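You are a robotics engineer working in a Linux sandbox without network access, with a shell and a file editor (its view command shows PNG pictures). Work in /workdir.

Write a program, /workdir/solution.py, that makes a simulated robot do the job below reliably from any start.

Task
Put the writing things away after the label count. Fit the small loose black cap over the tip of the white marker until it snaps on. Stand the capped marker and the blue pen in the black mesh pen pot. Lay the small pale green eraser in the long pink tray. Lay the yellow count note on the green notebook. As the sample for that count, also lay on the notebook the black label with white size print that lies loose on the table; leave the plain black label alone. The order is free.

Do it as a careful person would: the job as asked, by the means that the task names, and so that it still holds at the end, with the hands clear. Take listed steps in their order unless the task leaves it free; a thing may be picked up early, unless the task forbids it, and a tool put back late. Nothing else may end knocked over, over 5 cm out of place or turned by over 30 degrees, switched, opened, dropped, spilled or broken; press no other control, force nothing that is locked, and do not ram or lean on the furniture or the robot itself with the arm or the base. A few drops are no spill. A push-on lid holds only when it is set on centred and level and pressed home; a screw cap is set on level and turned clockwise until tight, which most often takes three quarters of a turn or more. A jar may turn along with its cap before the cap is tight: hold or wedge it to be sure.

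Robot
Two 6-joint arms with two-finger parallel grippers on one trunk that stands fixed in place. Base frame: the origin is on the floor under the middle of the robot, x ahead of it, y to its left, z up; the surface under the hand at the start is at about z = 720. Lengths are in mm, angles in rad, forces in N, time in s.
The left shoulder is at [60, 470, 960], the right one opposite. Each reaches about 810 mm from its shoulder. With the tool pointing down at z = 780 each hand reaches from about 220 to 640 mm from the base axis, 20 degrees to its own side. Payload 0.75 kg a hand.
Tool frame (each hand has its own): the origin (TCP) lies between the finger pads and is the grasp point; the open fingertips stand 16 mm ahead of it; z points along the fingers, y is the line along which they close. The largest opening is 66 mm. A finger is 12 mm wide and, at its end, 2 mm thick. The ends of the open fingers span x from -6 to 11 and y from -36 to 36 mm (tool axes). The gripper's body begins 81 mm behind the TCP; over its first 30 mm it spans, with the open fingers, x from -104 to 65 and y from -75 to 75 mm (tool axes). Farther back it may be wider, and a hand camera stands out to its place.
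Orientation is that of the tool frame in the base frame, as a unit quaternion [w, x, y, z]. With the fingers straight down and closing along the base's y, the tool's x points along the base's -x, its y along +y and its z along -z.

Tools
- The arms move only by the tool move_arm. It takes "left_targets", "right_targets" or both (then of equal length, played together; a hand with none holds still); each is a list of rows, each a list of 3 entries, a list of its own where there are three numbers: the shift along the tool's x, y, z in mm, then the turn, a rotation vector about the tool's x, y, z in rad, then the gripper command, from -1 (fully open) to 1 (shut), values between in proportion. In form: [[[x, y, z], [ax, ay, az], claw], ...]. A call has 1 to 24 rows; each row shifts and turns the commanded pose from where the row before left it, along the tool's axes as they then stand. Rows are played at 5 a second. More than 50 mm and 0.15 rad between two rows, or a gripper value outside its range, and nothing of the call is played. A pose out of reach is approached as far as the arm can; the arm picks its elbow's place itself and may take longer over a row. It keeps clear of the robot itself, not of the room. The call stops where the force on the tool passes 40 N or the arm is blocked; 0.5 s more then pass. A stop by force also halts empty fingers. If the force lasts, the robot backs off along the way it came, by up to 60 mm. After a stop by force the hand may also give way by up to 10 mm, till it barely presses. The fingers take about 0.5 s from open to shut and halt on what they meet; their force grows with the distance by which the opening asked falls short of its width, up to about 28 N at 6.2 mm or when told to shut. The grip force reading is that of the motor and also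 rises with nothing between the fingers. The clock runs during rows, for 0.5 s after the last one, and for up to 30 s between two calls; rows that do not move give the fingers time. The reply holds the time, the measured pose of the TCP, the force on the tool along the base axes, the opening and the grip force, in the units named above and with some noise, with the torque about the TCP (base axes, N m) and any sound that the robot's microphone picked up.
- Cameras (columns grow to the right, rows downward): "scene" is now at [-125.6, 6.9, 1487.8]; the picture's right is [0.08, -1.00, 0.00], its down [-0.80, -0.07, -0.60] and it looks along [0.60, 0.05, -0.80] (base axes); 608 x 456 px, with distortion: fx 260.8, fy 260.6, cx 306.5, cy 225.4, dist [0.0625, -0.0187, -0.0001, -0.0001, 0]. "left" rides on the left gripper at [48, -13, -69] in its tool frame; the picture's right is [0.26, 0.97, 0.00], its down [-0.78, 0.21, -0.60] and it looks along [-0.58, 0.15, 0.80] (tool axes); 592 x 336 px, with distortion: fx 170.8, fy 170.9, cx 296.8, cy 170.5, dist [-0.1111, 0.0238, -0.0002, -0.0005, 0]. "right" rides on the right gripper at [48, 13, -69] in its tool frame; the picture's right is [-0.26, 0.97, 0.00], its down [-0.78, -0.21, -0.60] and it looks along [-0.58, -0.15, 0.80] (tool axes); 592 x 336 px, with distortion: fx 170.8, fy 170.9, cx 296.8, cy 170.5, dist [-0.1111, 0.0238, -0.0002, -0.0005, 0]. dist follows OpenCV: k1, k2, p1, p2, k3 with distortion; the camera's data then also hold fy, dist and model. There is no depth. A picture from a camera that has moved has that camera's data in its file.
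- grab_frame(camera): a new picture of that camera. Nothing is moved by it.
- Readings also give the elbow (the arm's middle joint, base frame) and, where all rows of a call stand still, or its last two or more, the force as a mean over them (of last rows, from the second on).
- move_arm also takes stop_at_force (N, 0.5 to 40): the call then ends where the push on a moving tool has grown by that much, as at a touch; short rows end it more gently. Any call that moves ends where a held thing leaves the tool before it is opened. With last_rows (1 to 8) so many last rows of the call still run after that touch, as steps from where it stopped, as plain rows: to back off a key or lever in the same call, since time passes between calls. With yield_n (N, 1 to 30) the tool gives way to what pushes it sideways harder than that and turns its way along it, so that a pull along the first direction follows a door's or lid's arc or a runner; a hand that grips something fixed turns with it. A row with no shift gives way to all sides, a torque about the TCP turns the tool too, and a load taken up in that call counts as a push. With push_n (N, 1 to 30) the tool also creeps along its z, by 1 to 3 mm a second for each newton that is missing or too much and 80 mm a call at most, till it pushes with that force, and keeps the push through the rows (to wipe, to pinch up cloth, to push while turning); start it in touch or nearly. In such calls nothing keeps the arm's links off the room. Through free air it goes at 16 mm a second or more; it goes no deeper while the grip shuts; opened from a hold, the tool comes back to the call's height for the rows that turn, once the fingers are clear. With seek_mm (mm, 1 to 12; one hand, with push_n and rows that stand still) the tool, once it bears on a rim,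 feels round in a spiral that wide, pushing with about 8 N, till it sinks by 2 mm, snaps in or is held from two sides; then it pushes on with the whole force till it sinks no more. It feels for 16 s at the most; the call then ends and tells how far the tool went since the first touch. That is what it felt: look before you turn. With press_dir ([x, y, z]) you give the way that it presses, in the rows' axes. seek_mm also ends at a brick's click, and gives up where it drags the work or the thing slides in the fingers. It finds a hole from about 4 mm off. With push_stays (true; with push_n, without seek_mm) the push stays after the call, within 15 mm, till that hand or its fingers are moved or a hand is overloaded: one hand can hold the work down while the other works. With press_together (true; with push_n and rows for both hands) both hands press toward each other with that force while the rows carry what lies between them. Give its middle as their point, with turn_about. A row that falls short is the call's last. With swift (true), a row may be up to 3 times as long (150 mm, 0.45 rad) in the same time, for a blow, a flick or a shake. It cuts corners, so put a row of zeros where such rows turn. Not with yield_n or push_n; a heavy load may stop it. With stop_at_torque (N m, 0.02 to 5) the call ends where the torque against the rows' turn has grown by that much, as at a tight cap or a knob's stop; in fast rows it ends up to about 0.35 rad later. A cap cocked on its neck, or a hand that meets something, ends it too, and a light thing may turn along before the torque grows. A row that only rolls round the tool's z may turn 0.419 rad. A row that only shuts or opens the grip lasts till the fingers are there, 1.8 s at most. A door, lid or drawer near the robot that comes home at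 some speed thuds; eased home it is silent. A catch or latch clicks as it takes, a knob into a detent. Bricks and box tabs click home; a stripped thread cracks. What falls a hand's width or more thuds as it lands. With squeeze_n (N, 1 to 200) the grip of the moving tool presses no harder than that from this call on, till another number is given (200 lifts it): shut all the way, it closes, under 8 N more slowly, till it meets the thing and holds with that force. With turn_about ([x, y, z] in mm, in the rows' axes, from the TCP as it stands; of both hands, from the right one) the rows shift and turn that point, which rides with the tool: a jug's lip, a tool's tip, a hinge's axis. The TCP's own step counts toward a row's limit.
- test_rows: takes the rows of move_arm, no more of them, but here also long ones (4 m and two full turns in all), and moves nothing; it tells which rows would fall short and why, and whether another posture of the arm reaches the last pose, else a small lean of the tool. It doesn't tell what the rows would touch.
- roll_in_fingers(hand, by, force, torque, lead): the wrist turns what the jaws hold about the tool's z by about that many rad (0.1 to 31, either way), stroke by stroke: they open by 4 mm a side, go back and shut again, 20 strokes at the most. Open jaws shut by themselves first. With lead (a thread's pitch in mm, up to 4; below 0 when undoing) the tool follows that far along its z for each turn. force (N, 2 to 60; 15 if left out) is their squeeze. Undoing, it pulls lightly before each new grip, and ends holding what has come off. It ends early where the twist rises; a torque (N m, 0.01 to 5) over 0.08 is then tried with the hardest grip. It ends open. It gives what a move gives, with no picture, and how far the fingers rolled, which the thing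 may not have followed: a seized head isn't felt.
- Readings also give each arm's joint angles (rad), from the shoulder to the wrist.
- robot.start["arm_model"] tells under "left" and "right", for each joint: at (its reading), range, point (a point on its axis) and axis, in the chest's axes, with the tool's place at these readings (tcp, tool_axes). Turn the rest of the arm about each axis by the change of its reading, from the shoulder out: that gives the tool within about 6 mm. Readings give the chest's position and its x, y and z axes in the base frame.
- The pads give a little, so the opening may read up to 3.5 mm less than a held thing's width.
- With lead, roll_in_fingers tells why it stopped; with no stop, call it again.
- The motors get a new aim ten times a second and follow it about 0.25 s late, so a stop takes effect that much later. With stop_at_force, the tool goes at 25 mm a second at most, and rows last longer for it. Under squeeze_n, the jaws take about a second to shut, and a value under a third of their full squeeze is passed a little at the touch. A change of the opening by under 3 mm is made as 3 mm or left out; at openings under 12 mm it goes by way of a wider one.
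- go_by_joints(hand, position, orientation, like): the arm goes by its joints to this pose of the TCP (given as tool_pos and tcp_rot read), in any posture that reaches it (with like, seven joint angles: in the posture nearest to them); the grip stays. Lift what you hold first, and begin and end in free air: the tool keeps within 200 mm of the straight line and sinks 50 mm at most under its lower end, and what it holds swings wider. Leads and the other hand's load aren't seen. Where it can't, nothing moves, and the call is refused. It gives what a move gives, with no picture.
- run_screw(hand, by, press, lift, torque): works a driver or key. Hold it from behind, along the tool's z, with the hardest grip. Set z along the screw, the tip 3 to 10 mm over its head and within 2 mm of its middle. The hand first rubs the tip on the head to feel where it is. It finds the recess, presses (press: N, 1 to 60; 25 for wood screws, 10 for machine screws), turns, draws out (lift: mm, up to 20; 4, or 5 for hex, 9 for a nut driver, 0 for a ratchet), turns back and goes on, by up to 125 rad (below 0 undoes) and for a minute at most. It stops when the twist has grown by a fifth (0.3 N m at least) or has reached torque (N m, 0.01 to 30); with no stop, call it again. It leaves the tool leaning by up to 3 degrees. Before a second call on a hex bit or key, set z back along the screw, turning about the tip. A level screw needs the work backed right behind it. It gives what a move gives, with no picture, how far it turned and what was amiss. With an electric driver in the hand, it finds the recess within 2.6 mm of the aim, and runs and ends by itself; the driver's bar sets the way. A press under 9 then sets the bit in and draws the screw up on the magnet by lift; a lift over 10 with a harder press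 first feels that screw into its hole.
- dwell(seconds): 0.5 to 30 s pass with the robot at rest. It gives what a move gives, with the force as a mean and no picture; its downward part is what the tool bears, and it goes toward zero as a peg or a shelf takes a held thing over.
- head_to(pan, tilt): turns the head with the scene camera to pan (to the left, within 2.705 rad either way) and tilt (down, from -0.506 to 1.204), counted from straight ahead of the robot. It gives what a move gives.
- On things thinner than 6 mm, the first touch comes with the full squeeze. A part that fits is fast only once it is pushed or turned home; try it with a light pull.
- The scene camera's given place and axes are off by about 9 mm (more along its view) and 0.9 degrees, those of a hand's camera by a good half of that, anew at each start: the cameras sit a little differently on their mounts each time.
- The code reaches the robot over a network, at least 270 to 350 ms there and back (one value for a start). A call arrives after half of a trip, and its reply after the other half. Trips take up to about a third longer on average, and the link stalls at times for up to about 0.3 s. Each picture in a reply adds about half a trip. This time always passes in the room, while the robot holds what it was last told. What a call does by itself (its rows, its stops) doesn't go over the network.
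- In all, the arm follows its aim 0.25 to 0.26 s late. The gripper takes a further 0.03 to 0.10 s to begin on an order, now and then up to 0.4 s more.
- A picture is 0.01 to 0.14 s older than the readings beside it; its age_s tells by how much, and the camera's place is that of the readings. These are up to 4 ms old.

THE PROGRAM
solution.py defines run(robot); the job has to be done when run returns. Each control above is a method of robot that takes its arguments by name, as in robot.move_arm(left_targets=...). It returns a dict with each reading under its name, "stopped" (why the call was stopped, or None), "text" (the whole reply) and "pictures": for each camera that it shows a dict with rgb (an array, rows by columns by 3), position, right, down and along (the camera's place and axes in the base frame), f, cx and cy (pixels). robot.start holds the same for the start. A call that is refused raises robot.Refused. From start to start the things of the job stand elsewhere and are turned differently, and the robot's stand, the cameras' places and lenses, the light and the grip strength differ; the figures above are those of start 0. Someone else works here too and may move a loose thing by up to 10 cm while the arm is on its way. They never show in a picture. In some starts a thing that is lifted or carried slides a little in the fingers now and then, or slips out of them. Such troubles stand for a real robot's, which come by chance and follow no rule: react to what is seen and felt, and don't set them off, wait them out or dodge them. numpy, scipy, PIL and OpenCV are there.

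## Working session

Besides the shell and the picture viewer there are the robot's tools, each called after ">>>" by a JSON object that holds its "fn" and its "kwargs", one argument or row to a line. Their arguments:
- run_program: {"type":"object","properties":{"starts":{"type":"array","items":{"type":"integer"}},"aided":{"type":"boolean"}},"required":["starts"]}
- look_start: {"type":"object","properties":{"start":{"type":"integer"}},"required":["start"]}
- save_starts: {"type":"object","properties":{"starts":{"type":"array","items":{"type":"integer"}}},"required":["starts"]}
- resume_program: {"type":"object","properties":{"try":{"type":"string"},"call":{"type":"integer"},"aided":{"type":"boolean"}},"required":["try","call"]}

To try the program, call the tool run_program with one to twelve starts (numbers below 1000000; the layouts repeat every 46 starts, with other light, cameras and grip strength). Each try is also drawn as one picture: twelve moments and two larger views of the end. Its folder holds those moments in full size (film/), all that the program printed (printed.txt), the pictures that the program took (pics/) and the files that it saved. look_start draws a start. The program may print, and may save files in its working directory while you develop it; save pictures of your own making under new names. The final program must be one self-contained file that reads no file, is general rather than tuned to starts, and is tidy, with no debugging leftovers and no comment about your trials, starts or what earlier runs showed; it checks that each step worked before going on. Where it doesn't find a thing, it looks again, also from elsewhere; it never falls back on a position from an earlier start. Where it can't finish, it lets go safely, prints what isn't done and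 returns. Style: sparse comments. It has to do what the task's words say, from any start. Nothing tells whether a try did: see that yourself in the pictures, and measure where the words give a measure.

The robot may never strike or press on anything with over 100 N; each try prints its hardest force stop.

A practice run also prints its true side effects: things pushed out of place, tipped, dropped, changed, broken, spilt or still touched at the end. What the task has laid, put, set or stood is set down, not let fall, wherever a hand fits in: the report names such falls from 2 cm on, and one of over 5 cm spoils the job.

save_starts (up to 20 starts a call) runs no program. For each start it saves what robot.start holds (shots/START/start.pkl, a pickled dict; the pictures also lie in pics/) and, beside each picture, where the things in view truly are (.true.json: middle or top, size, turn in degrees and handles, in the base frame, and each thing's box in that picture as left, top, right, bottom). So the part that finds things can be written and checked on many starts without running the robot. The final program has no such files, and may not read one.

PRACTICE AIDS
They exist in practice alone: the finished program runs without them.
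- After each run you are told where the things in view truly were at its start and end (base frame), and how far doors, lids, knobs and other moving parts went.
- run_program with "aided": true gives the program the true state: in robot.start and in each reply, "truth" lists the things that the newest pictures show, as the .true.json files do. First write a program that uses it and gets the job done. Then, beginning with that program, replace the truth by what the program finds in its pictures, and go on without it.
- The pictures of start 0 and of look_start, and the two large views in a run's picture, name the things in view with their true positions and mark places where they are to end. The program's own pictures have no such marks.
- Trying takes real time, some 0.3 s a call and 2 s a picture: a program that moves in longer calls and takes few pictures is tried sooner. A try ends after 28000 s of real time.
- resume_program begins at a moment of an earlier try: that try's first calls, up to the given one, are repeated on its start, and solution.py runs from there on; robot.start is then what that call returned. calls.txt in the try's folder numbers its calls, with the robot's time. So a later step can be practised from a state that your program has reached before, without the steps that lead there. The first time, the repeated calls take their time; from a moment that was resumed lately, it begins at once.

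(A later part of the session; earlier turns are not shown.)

View /workdir/dev/v/a.png

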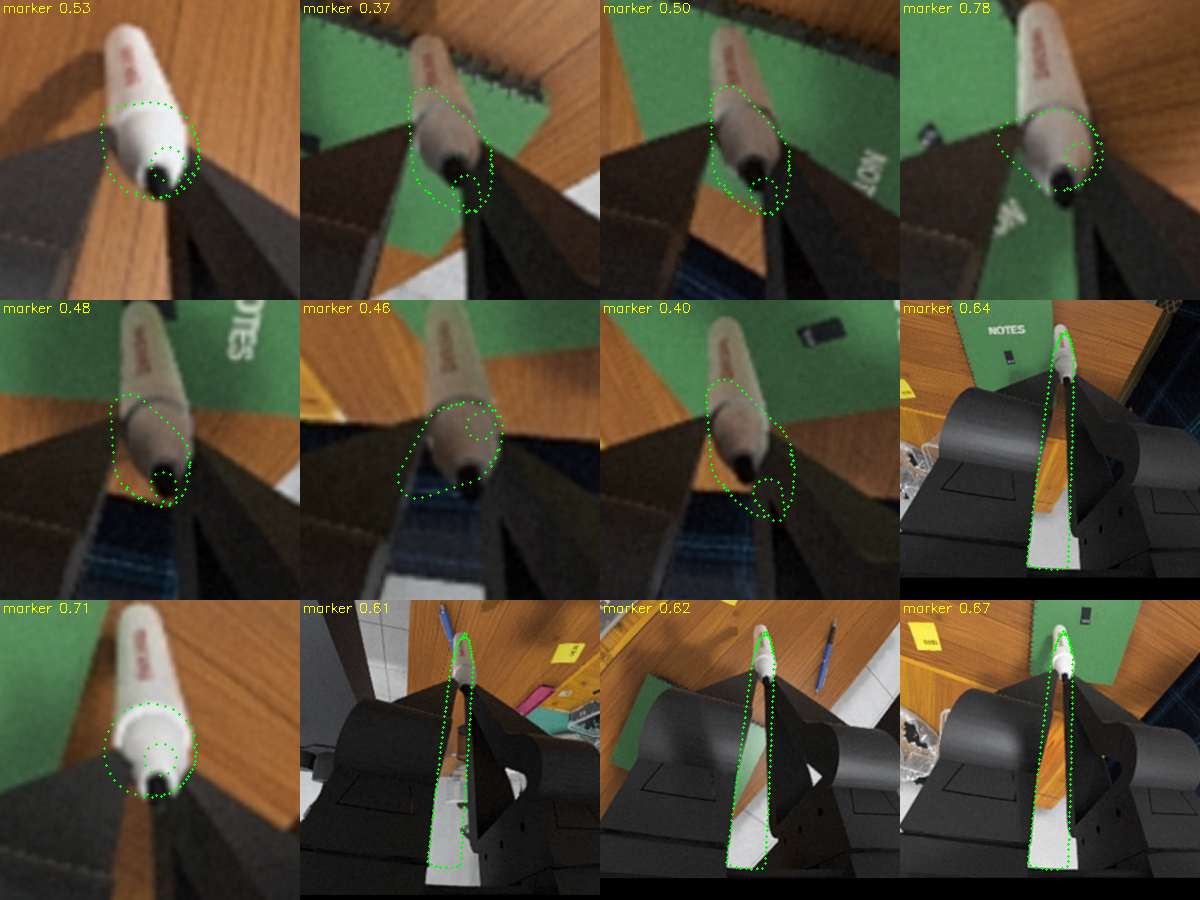

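```bash
cd /workdir; cmp solution.py keep/final_037.py && echo same; diff -r src keep/src_037 && echo srcsame; wc -l src/*.py solution.py; cat src/p6_jobs.py
```

```text
same
srcsame
   189 src/p1_geo.py
   303 src/p2_arm.py
   163 src/p3_calib.py
   236 src/p4_things.py
   254 src/p5_desk.py
   846 src/p6_jobs.py
  1975 solution.py
  3966 total
# ---------------------------------------------------------------- the jobs

JOBS = ("eraser", "label", "capped marker", "pen", "note")
NIP = {"note": 41.0, "label": 25.0}  # the opening that bows each just enough to hold it
PICK_WIDTH = {"note": 52, "label": 33, "eraser": 32, "pen": 26, "marker": 30, "capped marker": 30, "cap": 34}
ROUND = np.radians(np.arange(0, 360, 30))
SEAT = 54.5  # the middle of the fitted cap, along the marker


def pinch(load):
    """Where the fingers hold a load, in their own frame."""
    return load.along((-4 * Z - load.p) @ load.axis)


def play(load, sideways=1.0):
    """Likely shifts and turns of a load in the fingers."""
    shifts, turns = np.diag((3.0, 0.4 * sideways, 3.0)), np.diag((0.025 * sideways, 0.12, 0.025 * sideways))
    return np.block([[shifts, np.zeros((3, 3))], [np.cross(turns, load.p - pinch(load)), turns]])


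def slipped(load, turns, slides=(0,)):
    """The load, swung and slid in the fingers by each of these amounts."""
    grip = pinch(load)
    return [load.at(grip + rot(turn * Y) @ (load.along(slide) - grip), rot(turn * Y) @ load.R)
            for turn in turns for slide in slides]


class Tidy(Desk):
    """The steps of the job."""

    def __init__(self, robot):
        super().__init__(robot)
        self.done, self.capped, self.printed = set(), False, False
        self.rested, self.nipped, self.sweeps = {}, {kind: [] for kind in SHEETS}, 0

    # -------- taking stock

    def take_stock(self, views=None):
        """Find everything afresh, and note what is where it belongs."""
        views = views or self.sweep()
        before = {kind: thing for kind, thing in self.things.items() if kind not in self.done}
        self.things, self.done = {}, set()
        for kind in FIXTURES:
            self.note(kind, self.find(kind, views, upright=kind == "pot") or before.get(kind))
        if all(not arm.load for arm in self.arms):
            bare, capped = (getattr(self.loose(kind, views), "match", 0) for kind in ("marker", "capped marker"))
            log("bare, capped", bare, capped)
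            if max(bare, capped) > 0.85 and abs(bare - capped) > 0.1:
                self.capped = capped > bare
        loose = {}
        for kind in ["pen", "note", "eraser", "label"] + (["capped marker"] if self.capped else ["marker", "cap"]):
            if all(not arm.load or arm.load.kind != kind for arm in self.arms):
                placed = self.put_away(kind, views)
                found = self.loose(kind, views), None if placed else self.strayed(kind, views)
                loose[kind] = max(filter(None, found), key=lambda thing: thing.merit, default=None)
                if placed and (not loose[kind] or placed.merit > loose[kind].merit - 0.1):
                    del loose[kind]
                    self.things[kind] = placed
                    self.done.add(kind)
        for kind in sorted(filter(loose.get, loose), key=lambda kind: -loose[kind].merit):
            taken = any(norm(thing.p - loose[kind].p) < 25 for thing in self.things.values())
            self.note(kind, self.loose(kind, views) if taken else loose[kind])
        self.things = {**before, **self.things}

    def note(self, kind, thing):
        if thing:
            self.things[kind] = thing

    def sweep(self):
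        self.sweeps += 1
        for arm in self.arms:
            self.park(arm)
        views = [self.look()]
        for arm in self.arms:
            for place in SURVEY:
                with contextlib.suppress(Blocked):
                    self.visit(arm, np.add(place, (0, 0, 45 if arm.load else 30, (0, 20, -20)[self.sweeps % 3], 0, 0)))
                    views.append(self.look(arm))
            self.park(arm)
        for kind in sorted(self.done):
            if not self.put_away(kind, views):
                views += self.peek(self.things[kind])
        return views

    def peek(self, thing):
        """A close picture of a thing, if a free hand can get over it."""
        over = at_height(thing.p, np.vstack(thing.pieces())[:, 2].max() + 50)
        options = [pose for yaw in ROUND for pose in leaning_grips(over, heading(yaw), (0, 15, 30, -15, -30))]
        for arm in sorted(self.arms, key=lambda arm: norm(over - arm.shoulder)):
            with contextlib.suppress(Blocked):
                if not arm.load:
                    self.travel(arm, *self.choose(arm, options, arm.width, via=[Z]))
                    view = self.look(arm)
                    self.park(arm)
                    return [view]
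        return []

    def loose(self, kind, views):
        """The thing, if the views show it on the bare table."""
        found = [self.find(kind, views, upright=upright) for upright in (False, True)[:1 + (kind == "cap")]]
        return max(filter(None, found), key=lambda thing: thing.merit + 0.1 * thing.axis[2], default=None)

    def strayed(self, kind, views):
        """The thing, if it has come to lie on the notebook. The cover's print can pass for the eraser."""
        thing = "notebook" in self.things and kind != "eraser" and self.on_notebook(kind, views)
        return thing if thing and thing.merit > 0.9 else None

    def put_away(self, kind, views):
        """The thing, if the views show it where it belongs."""
        if kind in ("pen", "capped marker") and "pot" in self.things:
            return self.in_pot(kind, views)
        if kind == "eraser" and "tray" in self.things:
            tray = self.things["tray"]
            thing = self.find(kind, views, around(tray.p, 215), TABLE + 4, ignore=["tray"])
            return thing if thing and np.all(abs((thing.p - tray.p) @ tray.R)[:2] < tray.high[:2] - 7) else None
        if kind in SHEETS and "notebook" in self.things:
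            return self.on_notebook(kind, views, Thing(kind, Z).high[0])

    def on_notebook(self, kind, views, margin=0.0):
        book = self.things["notebook"]
        thing = self.find(kind, views, around(book.p, 125), book.bottom + 13)
        return thing if thing and np.all(abs((thing.p - book.p) @ book.R)[:2] < book.high[:2] - margin) else None

    def in_pot(self, kind, views):
        """The stick, if its colour shows along a line from the pot's floor to its rim."""
        pot, model = self.things["pot"], Thing(kind, Z)
        colour, part = model.parts[0]
        places = np.linspace(part[:, 0].min() + 8, part[:, 0].max() - 3, 16) - model.low[0]
        rng, best = np.random.default_rng(0), np.zeros((1, 4))
        for spread in (25, 10, 5, 2.5, 1):
            ends = (best[rng.integers(len(best), size=3000)] + rng.normal(0, spread, (3000, 4))).reshape(-1, 2, 2)
            ends /= np.maximum(np.linalg.norm(ends, axis=-1, keepdims=True) / 34, 1)
            feet = at_height(pot.p, TABLE + 4) + np.c_[ends[:, 0], np.zeros(3000)]
            axes = np.c_[ends[:, 1] - ends[:, 0], np.full(3000, 94)]
            axes /= np.linalg.norm(axes, axis=1)[:, None]
            score = top_view(views, feet[:, None] + places[:, None] * axes[:, None], [colour]).mean(1)
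            best = ends.reshape(-1, 4)[np.argsort(-score)[:10]]
        k = score.argmax()
        thing = model.at(feet[k] - model.low[0] * axes[k], frame(axes[k], X))
        thing.match = thing.score = float(score[k])
        return thing if score[k] > 0.3 else None

    def need(self, *kinds):
        for kind in kinds:
            if kind not in self.things:
                raise Trouble(f"the {kind} wasn't found")
        return self.things[kinds[0]]

    def confirm(self, kind, arm):
        del self.things[kind]
        thing = self.put_away(kind, [self.look(arm)])
        if not thing:
            raise Trouble(f"the {kind} isn't seen where it was put")
        self.things[kind] = thing
        self.done.add(kind)

    # -------- picking up and setting down

    def holding(self, arm):
        """A sheet can't be felt, so it counts as held till it has been set down."""
        return arm.load.kind in SHEETS or 4.5 < arm.width < 27

    def pick(self, arm, kind, grips):
        width = PICK_WIDTH[kind]
        self.choose(arm, grips(self.need(kind)), width, [kind], alone=True)
        self.park(arm.partner)
        for _ in range(3):
            if self.grasp(arm, kind, *self.approach(arm, kind, grips, width)):
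                return
            log("missed", kind)
            self.doubt += 1
        raise Trouble(f"the {kind} wasn't gripped")

    def grasp(self, arm, kind, p, R):
        """Close on a thing and lift it. Tells whether it came along."""
        self.lower(arm, p, R)
        if kind in SHEETS:
            self.touch_down(arm, p, R)
            self.nip(arm, NIP[kind] - 1.5 * min(len(self.nipped[kind]), 3))
            self.nipped[kind].append(R[:, 1])
        elif abs(R[2, 1]) > 0.15:  # a hand that leans sideways can only go low enough when nearly shut
            arm.fingers(min(np.ptp(np.vstack(self.things[kind].pieces()) @ R[:, 1]) + 6, arm.width), steps=2)
            self.check(arm, arm.line(p - Z, R))
            arm.fingers(0, steps=max(int(arm.width / 5), 1))
        else:
            arm.fingers(0)
        thing = self.things.pop(kind)
        self.rested[kind] = thing.R
        arm.hold(thing)
        if kind not in SHEETS:  # the fingers have centred it and turned it square
            load = arm.load
            turn = turn_onto(load.axis, load.axis * ([1, 0, 1] if abs(load.axis[1]) < 0.7 else [0, 1, 0]))
            arm.load = load.at(turn @ load.p * [1, 0, 1], turn @ load.R)
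        arm.lift_off()
        if kind == "note":  # it arches upward and can take a little more; the label would sag
            self.nip(arm, NIP[kind] - 2.5)
        above = p + (46 if kind in SHEETS else 30) * Z
        why = arm.line(above, R, step=10) and arm.line(above, R, step=10)
        if self.between_fingers(arm) if kind in SHEETS else self.holding(arm):
            self.check(arm, why)
            return True
        self.check(arm, arm.line(p + 5 * Z, R, step=10))
        self.things[kind], arm.load = thing, None
        arm.fingers(PICK_WIDTH[kind], steps=3)
        arm.resync()
        arm.line(p + 30 * Z, R)
        return False

    def nip(self, arm, opening):
        """Close to an opening and stay there; the gripper would make up an overshoot by a step of 3 mm."""
        for _ in range(2):
            if arm.width > opening + 2:
                arm.fingers(opening, steps=2 if arm.width > opening + 6 else 1)
        arm.opening = min(opening, arm.width)

    def between_fingers(self, arm):
        p, R = arm.pose()
        view = arm.look()
        view.clear[:] = 1
        zone = p + corners((-7, -4, -1), (-3, 0, 3), (0, -3, -6))[None] @ R.T
        share = top_view([view], zone, [arm.load.colour]).mean()
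        log("share", share)
        return share > 0.2

    def touch_down(self, arm, p, R):
        """Rest both fingertips on the table; one that hovers by half a millimetre would miss a sheet's edge."""
        arm.settle(2.0, roll=0.005)
        arm.press(-7 * Z)
        for _ in range(5):
            roll = arm.pose()[1][2, 1]
            log("roll", np.degrees(roll), arm.pose()[0] - p)
            if abs(roll) * arm.width < 0.2:
                break
            R = R @ rot(0.8 * roll * X)
            arm.line(p, R, push=-7 * Z)

    def release_width(self, arm):
        if arm.load.kind in SHEETS:
            return 2 * arm.load.high[0] + 8
        return min(arm.width + (20 if abs(arm.load.axis[2]) > 0.9 else 11), OPEN)

    def set_down(self, arm, targets, onto=None, rise=35.0):
        """Carry the load to the best of some targets, look at what it goes onto, and let it go there."""
        def options():
            for cost, target in targets():
                p, R = arm.pose_for(target)
                yield cost + 6 * np.arccos(-R[2, 2]), p, R

        kind, width = arm.load.kind, self.release_width(arm)
        for _ in range(5):
            p, R = self.choose(arm, options(), width, [onto], [rise * Z])
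            self.travel(arm, p + rise * Z, R)
            if onto:
                old, load, views = self.things[onto], arm.load, [self.look(arm)]
                if not self.holding(arm):
                    raise Trouble(f"the {kind} slipped out")
                moved = self.refind(onto, views)
                if onto == "pot":
                    self.sight_load(arm, views)
                if moved > (25 if onto == "notebook" else 8):
                    continue
                p, R = arm.pose_for(load.at(p + R @ load.p + self.things[onto].p - old.p, R @ load.R))
            if onto == "pot":  # its foot passes the rim in the middle
                foot = p + R @ arm.load.along(arm.load.low[0])
                for height in (106, 75):
                    self.check(arm, arm.line(p + level(self.things[onto].p - foot) + height * Z, R, step=12))
                    arm.settle(2.0, tries=2)
            self.check(arm, arm.line(p + 9 * Z, R, step=14))
            if onto != "pot" or self.things[onto].fit([self.look(arm)]).match > 0.33:
                break
            self.check(arm, arm.line(p + rise * Z, R, step=14))
        else:
            raise Trouble(f"the {onto} keeps moving")
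        arm.settle(1.5, tries=2)
        self.check(arm, arm.line(p, R, step=4, push=0 * Z))
        if onto == "pot":
            self.feel_floor(arm, p, R)
        self.things[kind], arm.load = arm.held(), None
        arm.fingers(width, steps=3)
        arm.lift_off()
        arm.line(p + 55 * Z, R, step=14)

    def feel_floor(self, arm, p, R):
        """Go on along the fingers till the load stands, then take the push off it."""
        aims, start = [arm.aim], arm.pose()[0]
        for depth in range(3, 22, 3):
            self.check(arm, arm.line(p + depth * R[:, 2], R, push=0 * Z))
            aims.append(arm.aim)
            log("floor", depth, (arm.pose()[0] - start) @ R[:, 2])
            if (arm.pose()[0] - start) @ R[:, 2] < depth - 4:
                break
        arm.send(aims[-2:-1] * 2)
        arm.resync()

    def sight_load(self, arm, views):
        """See how the load really sits in the fingers; it may have slid or swung."""
        load, views = arm.load, [view.within(*view.hands[arm]) for view in views]

        def best(guesses):
            return max((guess.fit(views, play(load), (9, 6, 4, 2.5)) for guess in guesses),
                       key=lambda fit: fit.match - 0.15 * norm(fit.axis - load.axis) - 0.002 * norm(fit.p - load.p))

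        fit = best(slipped(load, (0, -0.15, 0.15)))
        if fit.match < 0.6:
            fit = best(slipped(load, np.linspace(-1.2, 1.2, 13), (0, -10, 10)))
        if fit.match < 0.3:
            raise Trouble(f"the {load.kind} isn't seen in the fingers")
        arm.load = fit

    def spots(self, step=20):
        return grid(max(self.near + 60, 240), self.back - 40, -330, 330, step).reshape(-1, 3)
< truncated lines 323-528 >
...tick."""
        stick, across = self.left.held(), self.left.pose()[1][:, 2]
        for roll in np.r_[ROUND, ROUND + 0.26]:
            p, R = self.right.pose_for(self.right.load.at(stick.along(place), stick.R @ rot(roll * X)))
            if R[2, 2] < -0.45:
                yield 5 * (1 - abs(R[:, 1] @ across)) + 2 * R[2, 2], p, R

    def meet(self, place, width):
        """Hold the stick out, and bring the right hand's load onto its axis short of a place."""
        left, right = self.arms
        if abs(right.load.axis[2]) > 0.7:
            slopes_and_rolls = (1.0, 0), (1.4, 0)
        else:  # a cap that is held across needs the hands at right angles around the stick
            slopes_and_rolls = (0.25, -0.75), (0.25, 0.75)
        x = max((self.near + self.back) / 2 - 20, 320)
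        places = list(itertools.product(((x, 20, 855), (x, 70, 885), (x + 40, 20, 900), (x - 30, -20, 930)),
                                        (0, 0.4, -0.4), slopes_and_rolls))
        if self.doubt:
            self.dice.shuffle(places)
        for end, turn, (slope, wish) in places:
            axis, options = rot(turn * Z) @ unit([0, -1, slope]), []
            fingers = rot(wish * axis) @ frame(axis, -Z)[:, 2]
            for roll in np.r_[ROUND, ROUND + 0.26]:
                p, R = left.pose_for(left.load.at(end - left.load.high[0] * axis, frame(axis, Z) @ rot(roll * X)))
                if R[2, 2] < -0.4:
                    options.append((8 * norm(R[:, 2] - fingers), p, R))
            with contextlib.suppress(Blocked):
                self.park(right)
                self.travel(left, *self.choose(left, options, OPEN * 0.6, via=[-20 * axis]))
                left.settle(2.0, tries=1)
                self.sight_load(left, [self.look(left)])
                axis = left.held().axis
                p, R = self.choose(right, self.right_poses(place), width, via=[80 * axis], bare=True)
                self.travel(right, p + 80 * axis, R)
                return
        raise Blocked("the hands find no place to meet")

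    def on_axis(self, place):
        """The pose that puts the right hand's load on the stick's axis at a place, keeping its roll."""
        stick, load = self.left.held(), self.right.held(self.right.goal)
        return self.right.pose_for(load.at(stick.along(place), turn_onto(load.axis, stick.axis) @ load.R))

    def line_up(self, place, step=12.0):
        self.check(self.right, self.right.line(*self.on_axis(place), step=step))

    def look_between(self):
        """Both hands' pictures of the front end of the left hand's stick."""
        stick = self.left.held()
        return [self.look(arm, stick.along(stick.high[0])) for arm in self.arms]

    def move_both(self, aims, steps=1):
        rows = {arm.side + "_targets": arm.rows([*np.linspace(arm.aim, aim, steps + 1)[1:], aim], [0] * (steps + 1))
                for arm, aim in zip(self.arms, aims)}
        reply = self.robot.move_arm(**rows)
        for arm, aim in zip(self.arms, aims):
            arm.take(reply)
            arm.aim = arm.q.copy() if reply["stopped"] else aim
            arm.adrift |= bool(reply["stopped"])
            arm.resync()
        return reply["stopped"]

    def fit_both(self, views, marker, cap):
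        """Fit both loads at once, with what the arms' readings disagree by. Blur changes how thick each looks."""
        plays = 0.5 * play(marker), 0.5 * play(cap, 0.05)

        def loads(x):
            return marker.moved(x[:6] @ plays[0]), cap.moved(x[6:12] @ plays[1])

        def shown(x):
            pairs = []
            for view, (arm, load, girth) in itertools.product(views, zip(self.arms, loads(x), 1 + 0.05 * x[15:])):
                p, R = view.hands[arm]
                shift = 0 if arm is view.arm else 2 * arm.sign * x[12:15]
                pairs.append((view, load.at(p + R @ load.p + shift, R @ load.R * [1, girth, girth])))
            return pairs

        x, match = fit_outlines(shown, 17, (9, 6, 4, 2.5))
        return match, *loads(x), 2 * x[12:15]

    def sight_both(self, views):
        """The best fit from several guesses, first for the marker and then for the cap."""
        marker, cap = self.left.load, self.right.load

        def merit(fit):
            return fit[0] - 0.001 * norm(fit[2].p - cap.p) - 0.03 * norm(fit[2].axis - cap.axis)

        guesses = slipped(marker, np.linspace(-0.24, 0.24, 7))
        best = max((self.fit_both(views, guess, cap) for guess in guesses), key=merit)
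        for guesses in slipped(cap, (0, -0.2, 0.2), (0, -6, 6)), slipped(cap, (-0.5, 0.5, -0.8, 0.8), (0, -8, 8)):
            best = max(best, *(self.fit_both(views, best[1], guess) for guess in guesses), key=merit)
            if best[0] > 0.75:
                break
        _, marker, self.right.load, shift = best
        self.left.load = marker.at(marker.p + shift @ self.left.pose()[1])
        log("both", best[0], shift)

    def aim_cap(self):
        """See from both hands where tip and mouth are. The cap stands aside, or it would hide the tip."""
        left, right = self.arms
        views = []
        for place, aside in ((38, 32), (29, 22)):
            p, R = self.on_axis(SEAT + place)
            away = -frame(left.held().axis, R[:, 0] + R[:, 2])[:, 2]
            options = [(aside - shift, p + shift * away, R) for shift in (aside, 17)]
            options.append((40, *self.on_axis(SEAT + 40)))
            p, R = self.choose(right, options, right.width, via=[Z], bare=True)
            self.check(right, right.line(p, R, step=12, rest=2))
            views += self.look_between()
        for arm in self.arms:
            if not self.holding(arm):
                raise Trouble(f"the {arm.load.kind} slipped out")
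        self.sight_both(views)
        log("aimed", left.load.p, left.load.axis * 100, right.load.p, right.load.axis * 100)

    def to_go(self, joints=(None, None)):
        """Where the cap's mouth is, from where it has to be: along the marker, and twice across it."""
        marker, cap = (arm.held(q) for arm, q in zip(self.arms, joints))
        return marker.R.T @ (cap.along(cap.low[0]) - marker.along(SEAT + cap.low[0]))

    def close_in(self, distance, steer=True):
        """Move the cap along the marker. Only the wrists steer, as the big joints jump when they turn back."""
        left, right = self.arms
        joints, step = np.r_[left.q, right.q], np.zeros(12)
        step[6:] = np.linalg.solve(right.jacobian(right.q), np.r_[-distance * left.held().axis, 0, 0, 0])
        if steer:
            off = self.to_go()[1:]
            J = np.array([self.to_go((joints + 1e-4 * d).reshape(2, 6))[1:] - off for d in np.eye(12)]).T / 1e-4
            pair = max(map(list, itertools.combinations((3, 4, 9, 10), 2)), key=lambda k: abs(np.linalg.det(J[:, k])))
            step[pair] -= np.clip(0.7 * np.linalg.solve(J[:, pair], off), -0.03, 0.03)
        self.check(right, self.move_both([left.aim + step[:6], right.aim + step[6:]]))

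    def slide_cap_on(self):
        """Bring the cap over the tip as far as it goes without force. Tells how far it still has to go."""
        self.line_up(SEAT + 68)
        depths, waits = [], 6
        for _ in range(45):
            depth, off = self.to_go()[0], norm(self.to_go()[1:])
            log("in", 0, depth, off, self.right.snapped)
            stuck = len(depths) > 1 and depths[-2] - depth < 2
            if self.right.snapped or stuck or depth < 3 or depth < 22 and off > 4.5:
                break
            if 29 < depth < 37 and off > 0.9 and waits:
                waits -= 1
                self.close_in(0)
            else:
                depths += [depth] if depth < 32 else []
                self.close_in(8 if depth > 46 else 3, steer=depth > 17)
        return self.to_go()[0]

    def press_cap(self):
        """Both hands push, harder and harder, till the snap is heard."""
        axis, neutral = self.left.held().axis, [arm.aim for arm in self.arms]

        def press(force):
            return self.move_both([aim + arm.leaning(arm.sign * force * axis, aim)
                                   for arm, aim in zip(self.arms, neutral)], steps=3)

        for force in range(4, 23, 3):
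            if press(force):
                return
            log("push", force, self.to_go()[0], norm(self.to_go()[1:]), self.right.snapped)
            if self.right.snapped or self.to_go()[0] < -7:
                break
        press(2)

    def try_cap(self):
        """Tells whether the cap snapped on. If the tip meets the rim, it is tried higher and lower."""
        left, right = self.arms
        self.meet(SEAT, right.width)
        self.aim_cap()
        marker, right.snapped = left.load, False
        for aside in (0, 3, -3):
            left.load = marker.at(marker.p + aside * frame(marker.axis, Z)[:, 2])
            depth = self.slide_cap_on()
            if depth < 11 and not right.snapped:
                self.press_cap()
            if right.snapped:
                return True
            self.line_up(self.to_go()[0] + SEAT + 20, step=4)
            if depth < 22:
                break
        self.line_up(SEAT + 60)
        return False

    def cap_marker(self):
        left, right = self.arms
        self.need("marker", "cap")
        self.fetch(left, "marker", self.offering_grips)
        self.fetch(right, "cap", self.cap_grips)
        for _ in range(3):
            if self.try_cap():
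                break
            self.doubt += 1
            if abs(right.load.axis[2]) < 0.7:  # it was lying, so either end may be the open one
                self.park(left)
                self.lay_down(right)
                self.things["cap"] = self.things["cap"].end_for_end()
                self.fetch(right, "cap", self.cap_grips)
        else:
            raise Trouble("the cap doesn't snap on")
        self.capped, self.rested["capped marker"] = True, self.rested["marker"]
        left.load = Thing("capped marker", left.load.p, left.load.R)
        if abs(right.load.axis[2]) > 0.9:
            right.hold(left.held())
            self.withdraw(left)
        else:
            self.withdraw(right)

    def withdraw(self, arm):
        """Let go of what the other hand holds too."""
        arm.load = None
        arm.fingers(40)
        arm.resync()
        p, R = arm.pose()
        self.check(arm, arm.line(p - 60 * R[:, 2], R, step=12))

    def hand_over(self):
        """The right hand takes the stick by its front end, in line with the fingers."""
        left, right = self.arms
        right.load, right.opening = left.load.at((left.load.high[0] - 20) * Z, frame(-Z, X)), 34
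        try:
            self.meet(0, 34)
            for place in (44, 30):
                self.line_up(place)
                right.settle(1.0, slack=left.held().axis)
                self.sight_load(left, self.look_between())
            self.line_up(0, step=8)
            right.settle(0.8, slack=left.held().axis)
            right.fingers(0)
            if not self.holding(right) or not self.holding(left):
                raise Trouble(f"the {left.load.kind} wasn't handed over")
        except (Trouble, self.robot.Refused):
            self.withdraw(right)
            raise
        right.hold(left.held())
        self.withdraw(left)

    def stick(self, kind):
        left, right = self.arms

        def targets():
            """Poses in which it leans on the rim already."""
            pot, load = self.things["pot"], right.load
            others = [self.things[name] for name in self.done & {"pen", "capped marker"}]
            for way, roll in itertools.product(map(heading, ROUND), ROUND):
                foot, axis = at_height(pot.p, TABLE + 3) + (16 - load.high[1]) * way, unit(Z + 0.2 * way)
                thing = load.at(foot - load.low[0] * axis, frame(axis, way) @ rot(roll * X))
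                shaft = np.linspace(foot, thing.along(load.high[0]), 8)
                crowding = sum(30 * ramp(other.distance(shaft).min(), 30, 5) + 5 * way @ unit(level(other.axis))
                               for other in others)
                yield crowding + 2 * abs(right.pose_for(thing)[1][:, 1] @ way), thing

        self.need("pot")
        if kind == "capped marker" and not self.capped:
            self.cap_marker()
        if not right.load:
            if not left.load:
                self.fetch(left, kind, self.offering_grips)
            self.hand_over()
        self.sight_load(right, [self.look(arm) for arm in self.arms])
        self.park(left)
        self.set_down(right, targets, "pot", rise=150)
        self.confirm(kind, right)

    # -------- the whole job

    def recover(self, tilts=(0,)):
        """Free both hands and bring them clear."""
        for arm in self.arms[::-1]:
            with contextlib.suppress(Trouble, self.robot.Refused):
                arm.resync()
                if arm.load and not self.holding(arm):
                    arm.load = None
                if not arm.load:
                    arm.fingers(max(arm.width, 30))
                if arm.pose()[0][2] < TABLE + 30:
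                    arm.lift_off()
                    arm.line(arm.pose()[0] + 35 * Z)
        for arm in self.arms[::-1]:
            with contextlib.suppress(Trouble, self.robot.Refused):
                if arm.load:
                    self.lay_down(arm, tilts=tilts)

    def left_to_do(self):
        return [job for job in JOBS if job not in self.done]

    def work(self):
        tries = collections.Counter()
        self.take_stock(self.survey())
        while self.left_to_do():
            held = [arm.load.kind if arm.load.kind in JOBS else "capped marker" for arm in self.arms if arm.load]
            job = min(held or self.left_to_do(), key=lambda job: tries[job] // 2)
            if tries[job] >= 10:
                break
            log("job", job)
            self.doubt = min(tries[job], 4)
            tries[job] += 1
            try:
                if job == "eraser":
                    self.eraser()
                elif job in SHEETS:
                    self.sheet(job)
                else:
                    self.stick(job)
            except (Trouble, self.robot.Refused) as trouble:
                print(f"{job}: {trouble}")
                if isinstance(trouble, Blocked):  # another job may make room
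                    tries[job] += 1
                self.recover()
            with contextlib.suppress(Trouble, self.robot.Refused):
                self.take_stock()


def log(*words):
    pass


def run(robot):
    tidy = Tidy(robot)
    try:
        tidy.work()
    except (Trouble, robot.Refused) as trouble:
        print("Stopped:", trouble)
    tidy.recover(tilts=(0, 0.5, 0.8, 1.2))
    for arm in tidy.arms:
        with contextlib.suppress(Trouble, robot.Refused):
            tidy.park(arm)
    print("Not done: " + ", ".join(tidy.left_to_do()) if tidy.left_to_do() else "Everything is put away.")
```

```bash
cd /workdir; cat src/p5_desk.py
```

```text
# ---------------------------------------------------------------- the desk

DECK = box((-200, 182), (-600, 600), (600, 845))  # the robot's own, with the margin that it keeps
# fingertip position, then yaw, lean and its bearing in degrees, for the left hand; the right one mirrors it
SURVEY = [(300, 250, 870, 0, 0, 0), (380, 100, 870, -50, 10, -50), (300, 40, 860, -110, 25, -80),
          (330, 0, 870, 60, 10, -70), (380, 60, 860, 100, 35, -60), (290, 160, 900, 50, 15, 100),
          (400, 150, 870, -10, 0, 0)]
PARK = (240, 470, 960, 0, 0, 0)


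def station(arm, place):
    mirror = np.array([1, arm.sign, 1, arm.sign, 1, arm.sign])
    return (mirror * place)[:3].astype(float), downward(*np.radians(mirror * place)[3:])


def around(p, within):
    return np.repeat(p[:2], 2) + within * np.array([-1, 1, -1, 1])


def best_views(views, thing, count=4):
    def sight(view):
        seen = view.sees(np.vstack(thing.pieces())[None]).mean()
        return (0.1 + seen) * (view.p[2] - TABLE) / norm(view.p - thing.p) ** 2
    return sorted(views, key=sight)[-count:]


class Desk:
    """What lies where, and how the hands get about."""

    def __init__(self, robot):
        self.robot = robot
        self.arms = self.left, self.right = Arm(robot, "left"), Arm(robot, "right")
        self.left.partner, self.right.partner = self.right, self.left
        self.things, self.fixed, self.leave = {}, [DECK], []
        self.doubt, self.dice = 0.0, np.random.default_rng(0)  # to vary the choices after a failure
        self.near = self.back = self.end = self.head = self.last_view = None

    def look(self, arm=None, focus=None):
        """A picture in which the robot is masked; with a focus, only its parts that could hide that point."""
        view = arm.look() if arm else View(self.robot.grab_frame(camera="scene")["pictures"]["scene"])
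        if not arm and self.head:
            view.p, view.R = self.head
        self.mask(view, arm, np.inf if focus is None else norm(focus - view.p) + 25)
        view.hands = {each: each.pose() for each in self.arms}
        self.last_view = view
        return view

    def mask(self, view, arm, depth=np.inf):
        view.hide([corners((x, x + 60), (y, y + 60), (833,)) for x in (-20, 40, 100) for y in range(-600, 600, 60)])
        view.hide([piece for other in self.arms if other is not arm for piece in other.pieces()
                   if norm(piece.mean(0) - view.p) < depth])
        if arm and arm.load and arm.load.kind in SHEETS:
            view.hide([np.vstack([piece - 5 * Z, piece + 16 * Z]) for piece in arm.held().pieces()])

    def swing(self, arm, place):
        arm.follow(arm.between(arm.goal, arm.solve(*station(arm, place))), rest=2)

    def survey(self):
        """Calibrate on the table, and learn where it ends and where the clutter begins."""
        self.robot.head_to(pan=0.0, tilt=0.98)
        for arm in self.arms:
            arm.anchor()
            arm.opening = OPEN
            self.swing(arm, PARK)
        views = [self.look()]
        for arm in self.arms:
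            own = []
            for place in SURVEY:
                self.swing(arm, place)
                own.append(arm.look())
            self.swing(arm, PARK)
            fit_mount(arm, own)
            for view in own:
                arm.locate(view)
                self.mask(view, arm)
            views += own
        calibrate(self.arms, views)
        self.head = views[0].p, views[0].R
        self.measure(views)
        return views

    def measure(self, views):
        points = grid(120, 720, -520, 200, 4)
        wood = np.median(top_view(views, points, ["wood"]), 1) > 0.5
        _, labels, stats, _ = cv2.connectedComponentsWithStats(np.uint8(top_view(views, points, ["teal"]) > 0.5))
        if len(stats) < 2 or not wood.any():
            raise Trouble("the table wasn't recognised")
        mat = points[labels == 1 + stats[1:, 4].argmax()]
        self.near = points[wood.argmax(), 0, 0]
        self.back = min(np.percentile(mat[:, 0], 2), self.near + 325)
        strip = grid(self.near + 20, self.back, 200, 640, 4)
        bare = np.mean(top_view(views, strip, ["wood", "green"]) > 0.5, 0) > 0.25
        self.end = strip[0, np.flatnonzero(np.r_[True, bare[1:]])[-1], 1]
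        self.fence(np.percentile(mat[:, 1], 98))

    def fence(self, left):
        """Keep out of the tubs and bags that stand behind and beside the cutting mat."""
        self.fixed += [box((self.back + 10, 1100), (left + 220, 600), (TABLE, TABLE + 74)),
                       box((self.back + 75, 1100), (-900, 600), (TABLE, TABLE + 74)),
                       box((self.back + 30, 1100), (-900, left - 130), (TABLE, TABLE + 103)),
                       box((self.back + 110, 1100), (-900, left - 40), (TABLE, TABLE + 280))]

    def obstacles(self, ignore=()):
        """Everything but some things, and the notebook if they lie on it."""
        if any(self.things[name].raised for name in ignore if name in self.things):
            ignore = (*ignore, "notebook")
        return self.fixed + [thing for name, thing in self.things.items() if name not in ignore]

    def clearance(self, arm, width, ignore=(), alone=False, bare=False):
        """A function that tells the room around the hand and its load at a pose."""
        obstacles, other = [thing for thing in self.obstacles(ignore) if thing.high[2] > 1], arm.partner
        p, R = station(other, PARK) if alone else other.pose()
        partner = cKDTree(p + hand_points(round(other.width)) @ R.T)
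        hand = hand_points(round(width))
        upper = np.flatnonzero(hand[:, 2] < -25)
        if arm.load and not bare:
            ends = np.vstack(arm.load.pieces())
            hand = np.vstack([hand, ends[::3], np.linspace(arm.load.along(arm.load.low[0]),
                                                           arm.load.along(arm.load.high[0]), 12)])

        def room(p, R):
            points = p + hand @ R.T
            return min(points[upper, 2].min() - TABLE, partner.query(points, distance_upper_bound=60)[0].min() - 8,
                       *(thing.distance(points).min() for thing in obstacles))
        return room

    def choose(self, arm, options, width, ignore=(), via=(45 * Z,), **how):
        """Of (cost, position, orientation) the cheapest that has reach and room, also when shifted by via."""
        room, best = self.clearance(arm, width, ignore, **how), (np.inf, None)
        options = [(cost + self.doubt * self.dice.random(), p, R) for cost, p, R in options]
        for cost, p, R in sorted(options, key=lambda option: option[0]):
            if cost > best[0]:
                break
            if norm(level(p - 216 * R[:, 2] - arm.shoulder)) > 600:
                continue
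            q = arm.solve(p, R)
            if q is None or any(arm.solve(p + shift, R, q) is None for shift in via):
                continue
            gap = min(room(p + t * shift, R) for shift in via for t in np.linspace(0, 1, 2 + int(norm(shift) / 25)))
            cost += 12 * ramp(gap, 18, 3) ** 2 + 4 * ramp(q[1], 1.06, 1.16) + 3 * ramp(q[4], 0.5, 0.2)
            cost += 4 * ramp(abs(q[5]), 2.6, 3.0) + 8 * ramp(abs(q[3]), 1.8, 2.6)
            if gap > 3 and cost < best[0]:
                best = cost, (p, R)
        if best[1] is None:
            raise Blocked(f"no room or reach for the {arm.side} hand")
        return best[1]

    def travel(self, arm, p, R):
        """Go to a pose by the lowest way that has room."""
        goal = arm.solve(np.asarray(p, float), R)
        if goal is None:
            raise Blocked(f"the {arm.side} hand can't reach")
        room = self.clearance(arm, max(arm.opening, arm.width))

        def risen(q, z):
            p, R = arm.pose(q)
            inward = unit(level(arm.shoulder - p))
            paths = (arm.straight(at_height(p + pull * inward, max(z, p[2])), R, 30, q) for pull in (0, 30, 70, 120))
            return next(filter(None, paths), [q])

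        def margin(path):
            poses = [arm.pose(q) for q in path]
            return min(min(room(p, R), arm.held(q).bottom - TABLE + 10 if arm.load else 99)
                       for (p, R), q in zip(poses, path))

        ways = []
        for z in TABLE + np.array([40, 70, 110, 150, 190, 240, 290]):
            up, down = risen(arm.goal, z), risen(goal, z)[::-1]
            across = arm.between(up[-1], down[0])
            ways.append((margin(across), len(ways), up + up[-1:] + across + down + [goal]))
            if ways[-1][0] > 22:
                break
        gap, _, path = max(ways)
        if gap < 3:
            raise Blocked(f"no free way for the {arm.side} hand")
        self.check(arm, arm.follow(path))

    def check(self, arm, why):
        if why:
            raise Trouble(f"the {arm.side} arm stopped: {why}")

    def visit(self, arm, place):
        p, R = station(arm, place)
        if self.clearance(arm, max(arm.opening, arm.width))(p, R) < 15:
            raise Blocked(f"no room for the {arm.side} hand")
        self.travel(arm, p, R)

    def park(self, arm):
        if norm(arm.pose()[0] - station(arm, PARK)[0]) > 30:
            self.visit(arm, PARK)
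        if arm.adrift:
            arm.anchor()

    def find(self, kind, views, area=None, floor=TABLE, upright=False, ignore=()):
        """The best fit of a thing in an area of the bare table or another floor, or None."""
        model = resting(kind, floor, upright)
        zone = np.array([self.near + 12, self.back + 50, -620, self.end - 10])
        if area is not None:
            zone = np.c_[np.maximum(zone[::2], area[::2]), np.minimum(zone[1::2], area[1::2])].ravel()
        ignore = (kind, *ignore) + ("notebook",) * model.raised + ("note",) * (kind not in ("label", "cap"))
        others = self.leave + [thing for name, thing in self.things.items() if name not in ignore]
        fits = []
        for score, guess in search(model, views, zone, 4 if kind in FIXTURES else 2, others):
            if score > 0.1:
                fits.append(guess.fit_either_way(best_views(views, guess)))
                fits[-1].score = score
        return max((fit for fit in fits if fit.merit > (0.55 if kind in FIXTURES else 0.68)),
                   key=lambda fit: fit.merit, default=None)

    def refind(self, kind, views, within=125):
        """Look for a thing around where it was. Tells how far it has moved."""
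        old = self.things[kind]
        new = old.fit(views)
        if new.match < 0.75:
            found = self.find(kind, views, around(old.p, within), old.bottom, old.upright)
            if found and found.axis @ old.axis < 0:  # a close view of a part can't tell the ends apart
                found = found.end_for_end().fit(views)
            if found and (found.match > new.match + 0.08 or new.match < 0.45):
                new = found
            elif new.match < 0.45:
                raise Trouble(f"the {kind} isn't where it was")
        self.things[kind] = new
        return norm(new.p - old.p) + 0.5 * new.high[0] * norm(new.axis - old.axis)

    def approach(self, arm, kind, grips, width, rise=42.0, via=()):
        """Bring the open fingers over a thing, and return the pose for the grip."""
        for _ in range(4):
            old = self.things[kind]
            p, R = self.choose(arm, grips(old), width, [kind], (rise * Z, *via))
            arm.opening = width
            self.travel(arm, p + rise * Z, R)
            if self.refind(kind, [self.look(arm)]) < 7:
                new = self.things[kind]
                turn = new.R @ old.R.T
                return new.p + turn @ (p - old.p), turn @ R
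        raise Trouble(f"the {kind} keeps moving")

    def lower(self, arm, p, R, last=9.0):
        self.check(arm, arm.line(p + last * Z, R, step=12))
        arm.settle(1.0)
        self.check(arm, arm.line(p, R, step=4))
        arm.settle(1.0, tries=2)
        if arm.pose()[0][2] > p[2] + 4:
            raise Trouble(f"something is under the {arm.side} hand")


def leaning_grips(p, closing, pitches, rolls=(0,), both_ways=True):
    """Options for fingertips just over p that close along a level direction."""
    for flip, pitch, roll in itertools.product((1, -1) if both_ways else (1,), np.radians(pitches), np.radians(rolls)):
        R = frame(flip * np.cross(closing, -Z), -Z) @ rot(roll * X) @ rot(pitch * Y)
        low_corner = -7 * R[2, 0] * level(R[:, 0]) - 5 * (abs(np.sin(pitch)) + abs(np.sin(roll))) * Z
        yield 6 * abs(pitch) + 25 * abs(roll), p - low_corner, R
```

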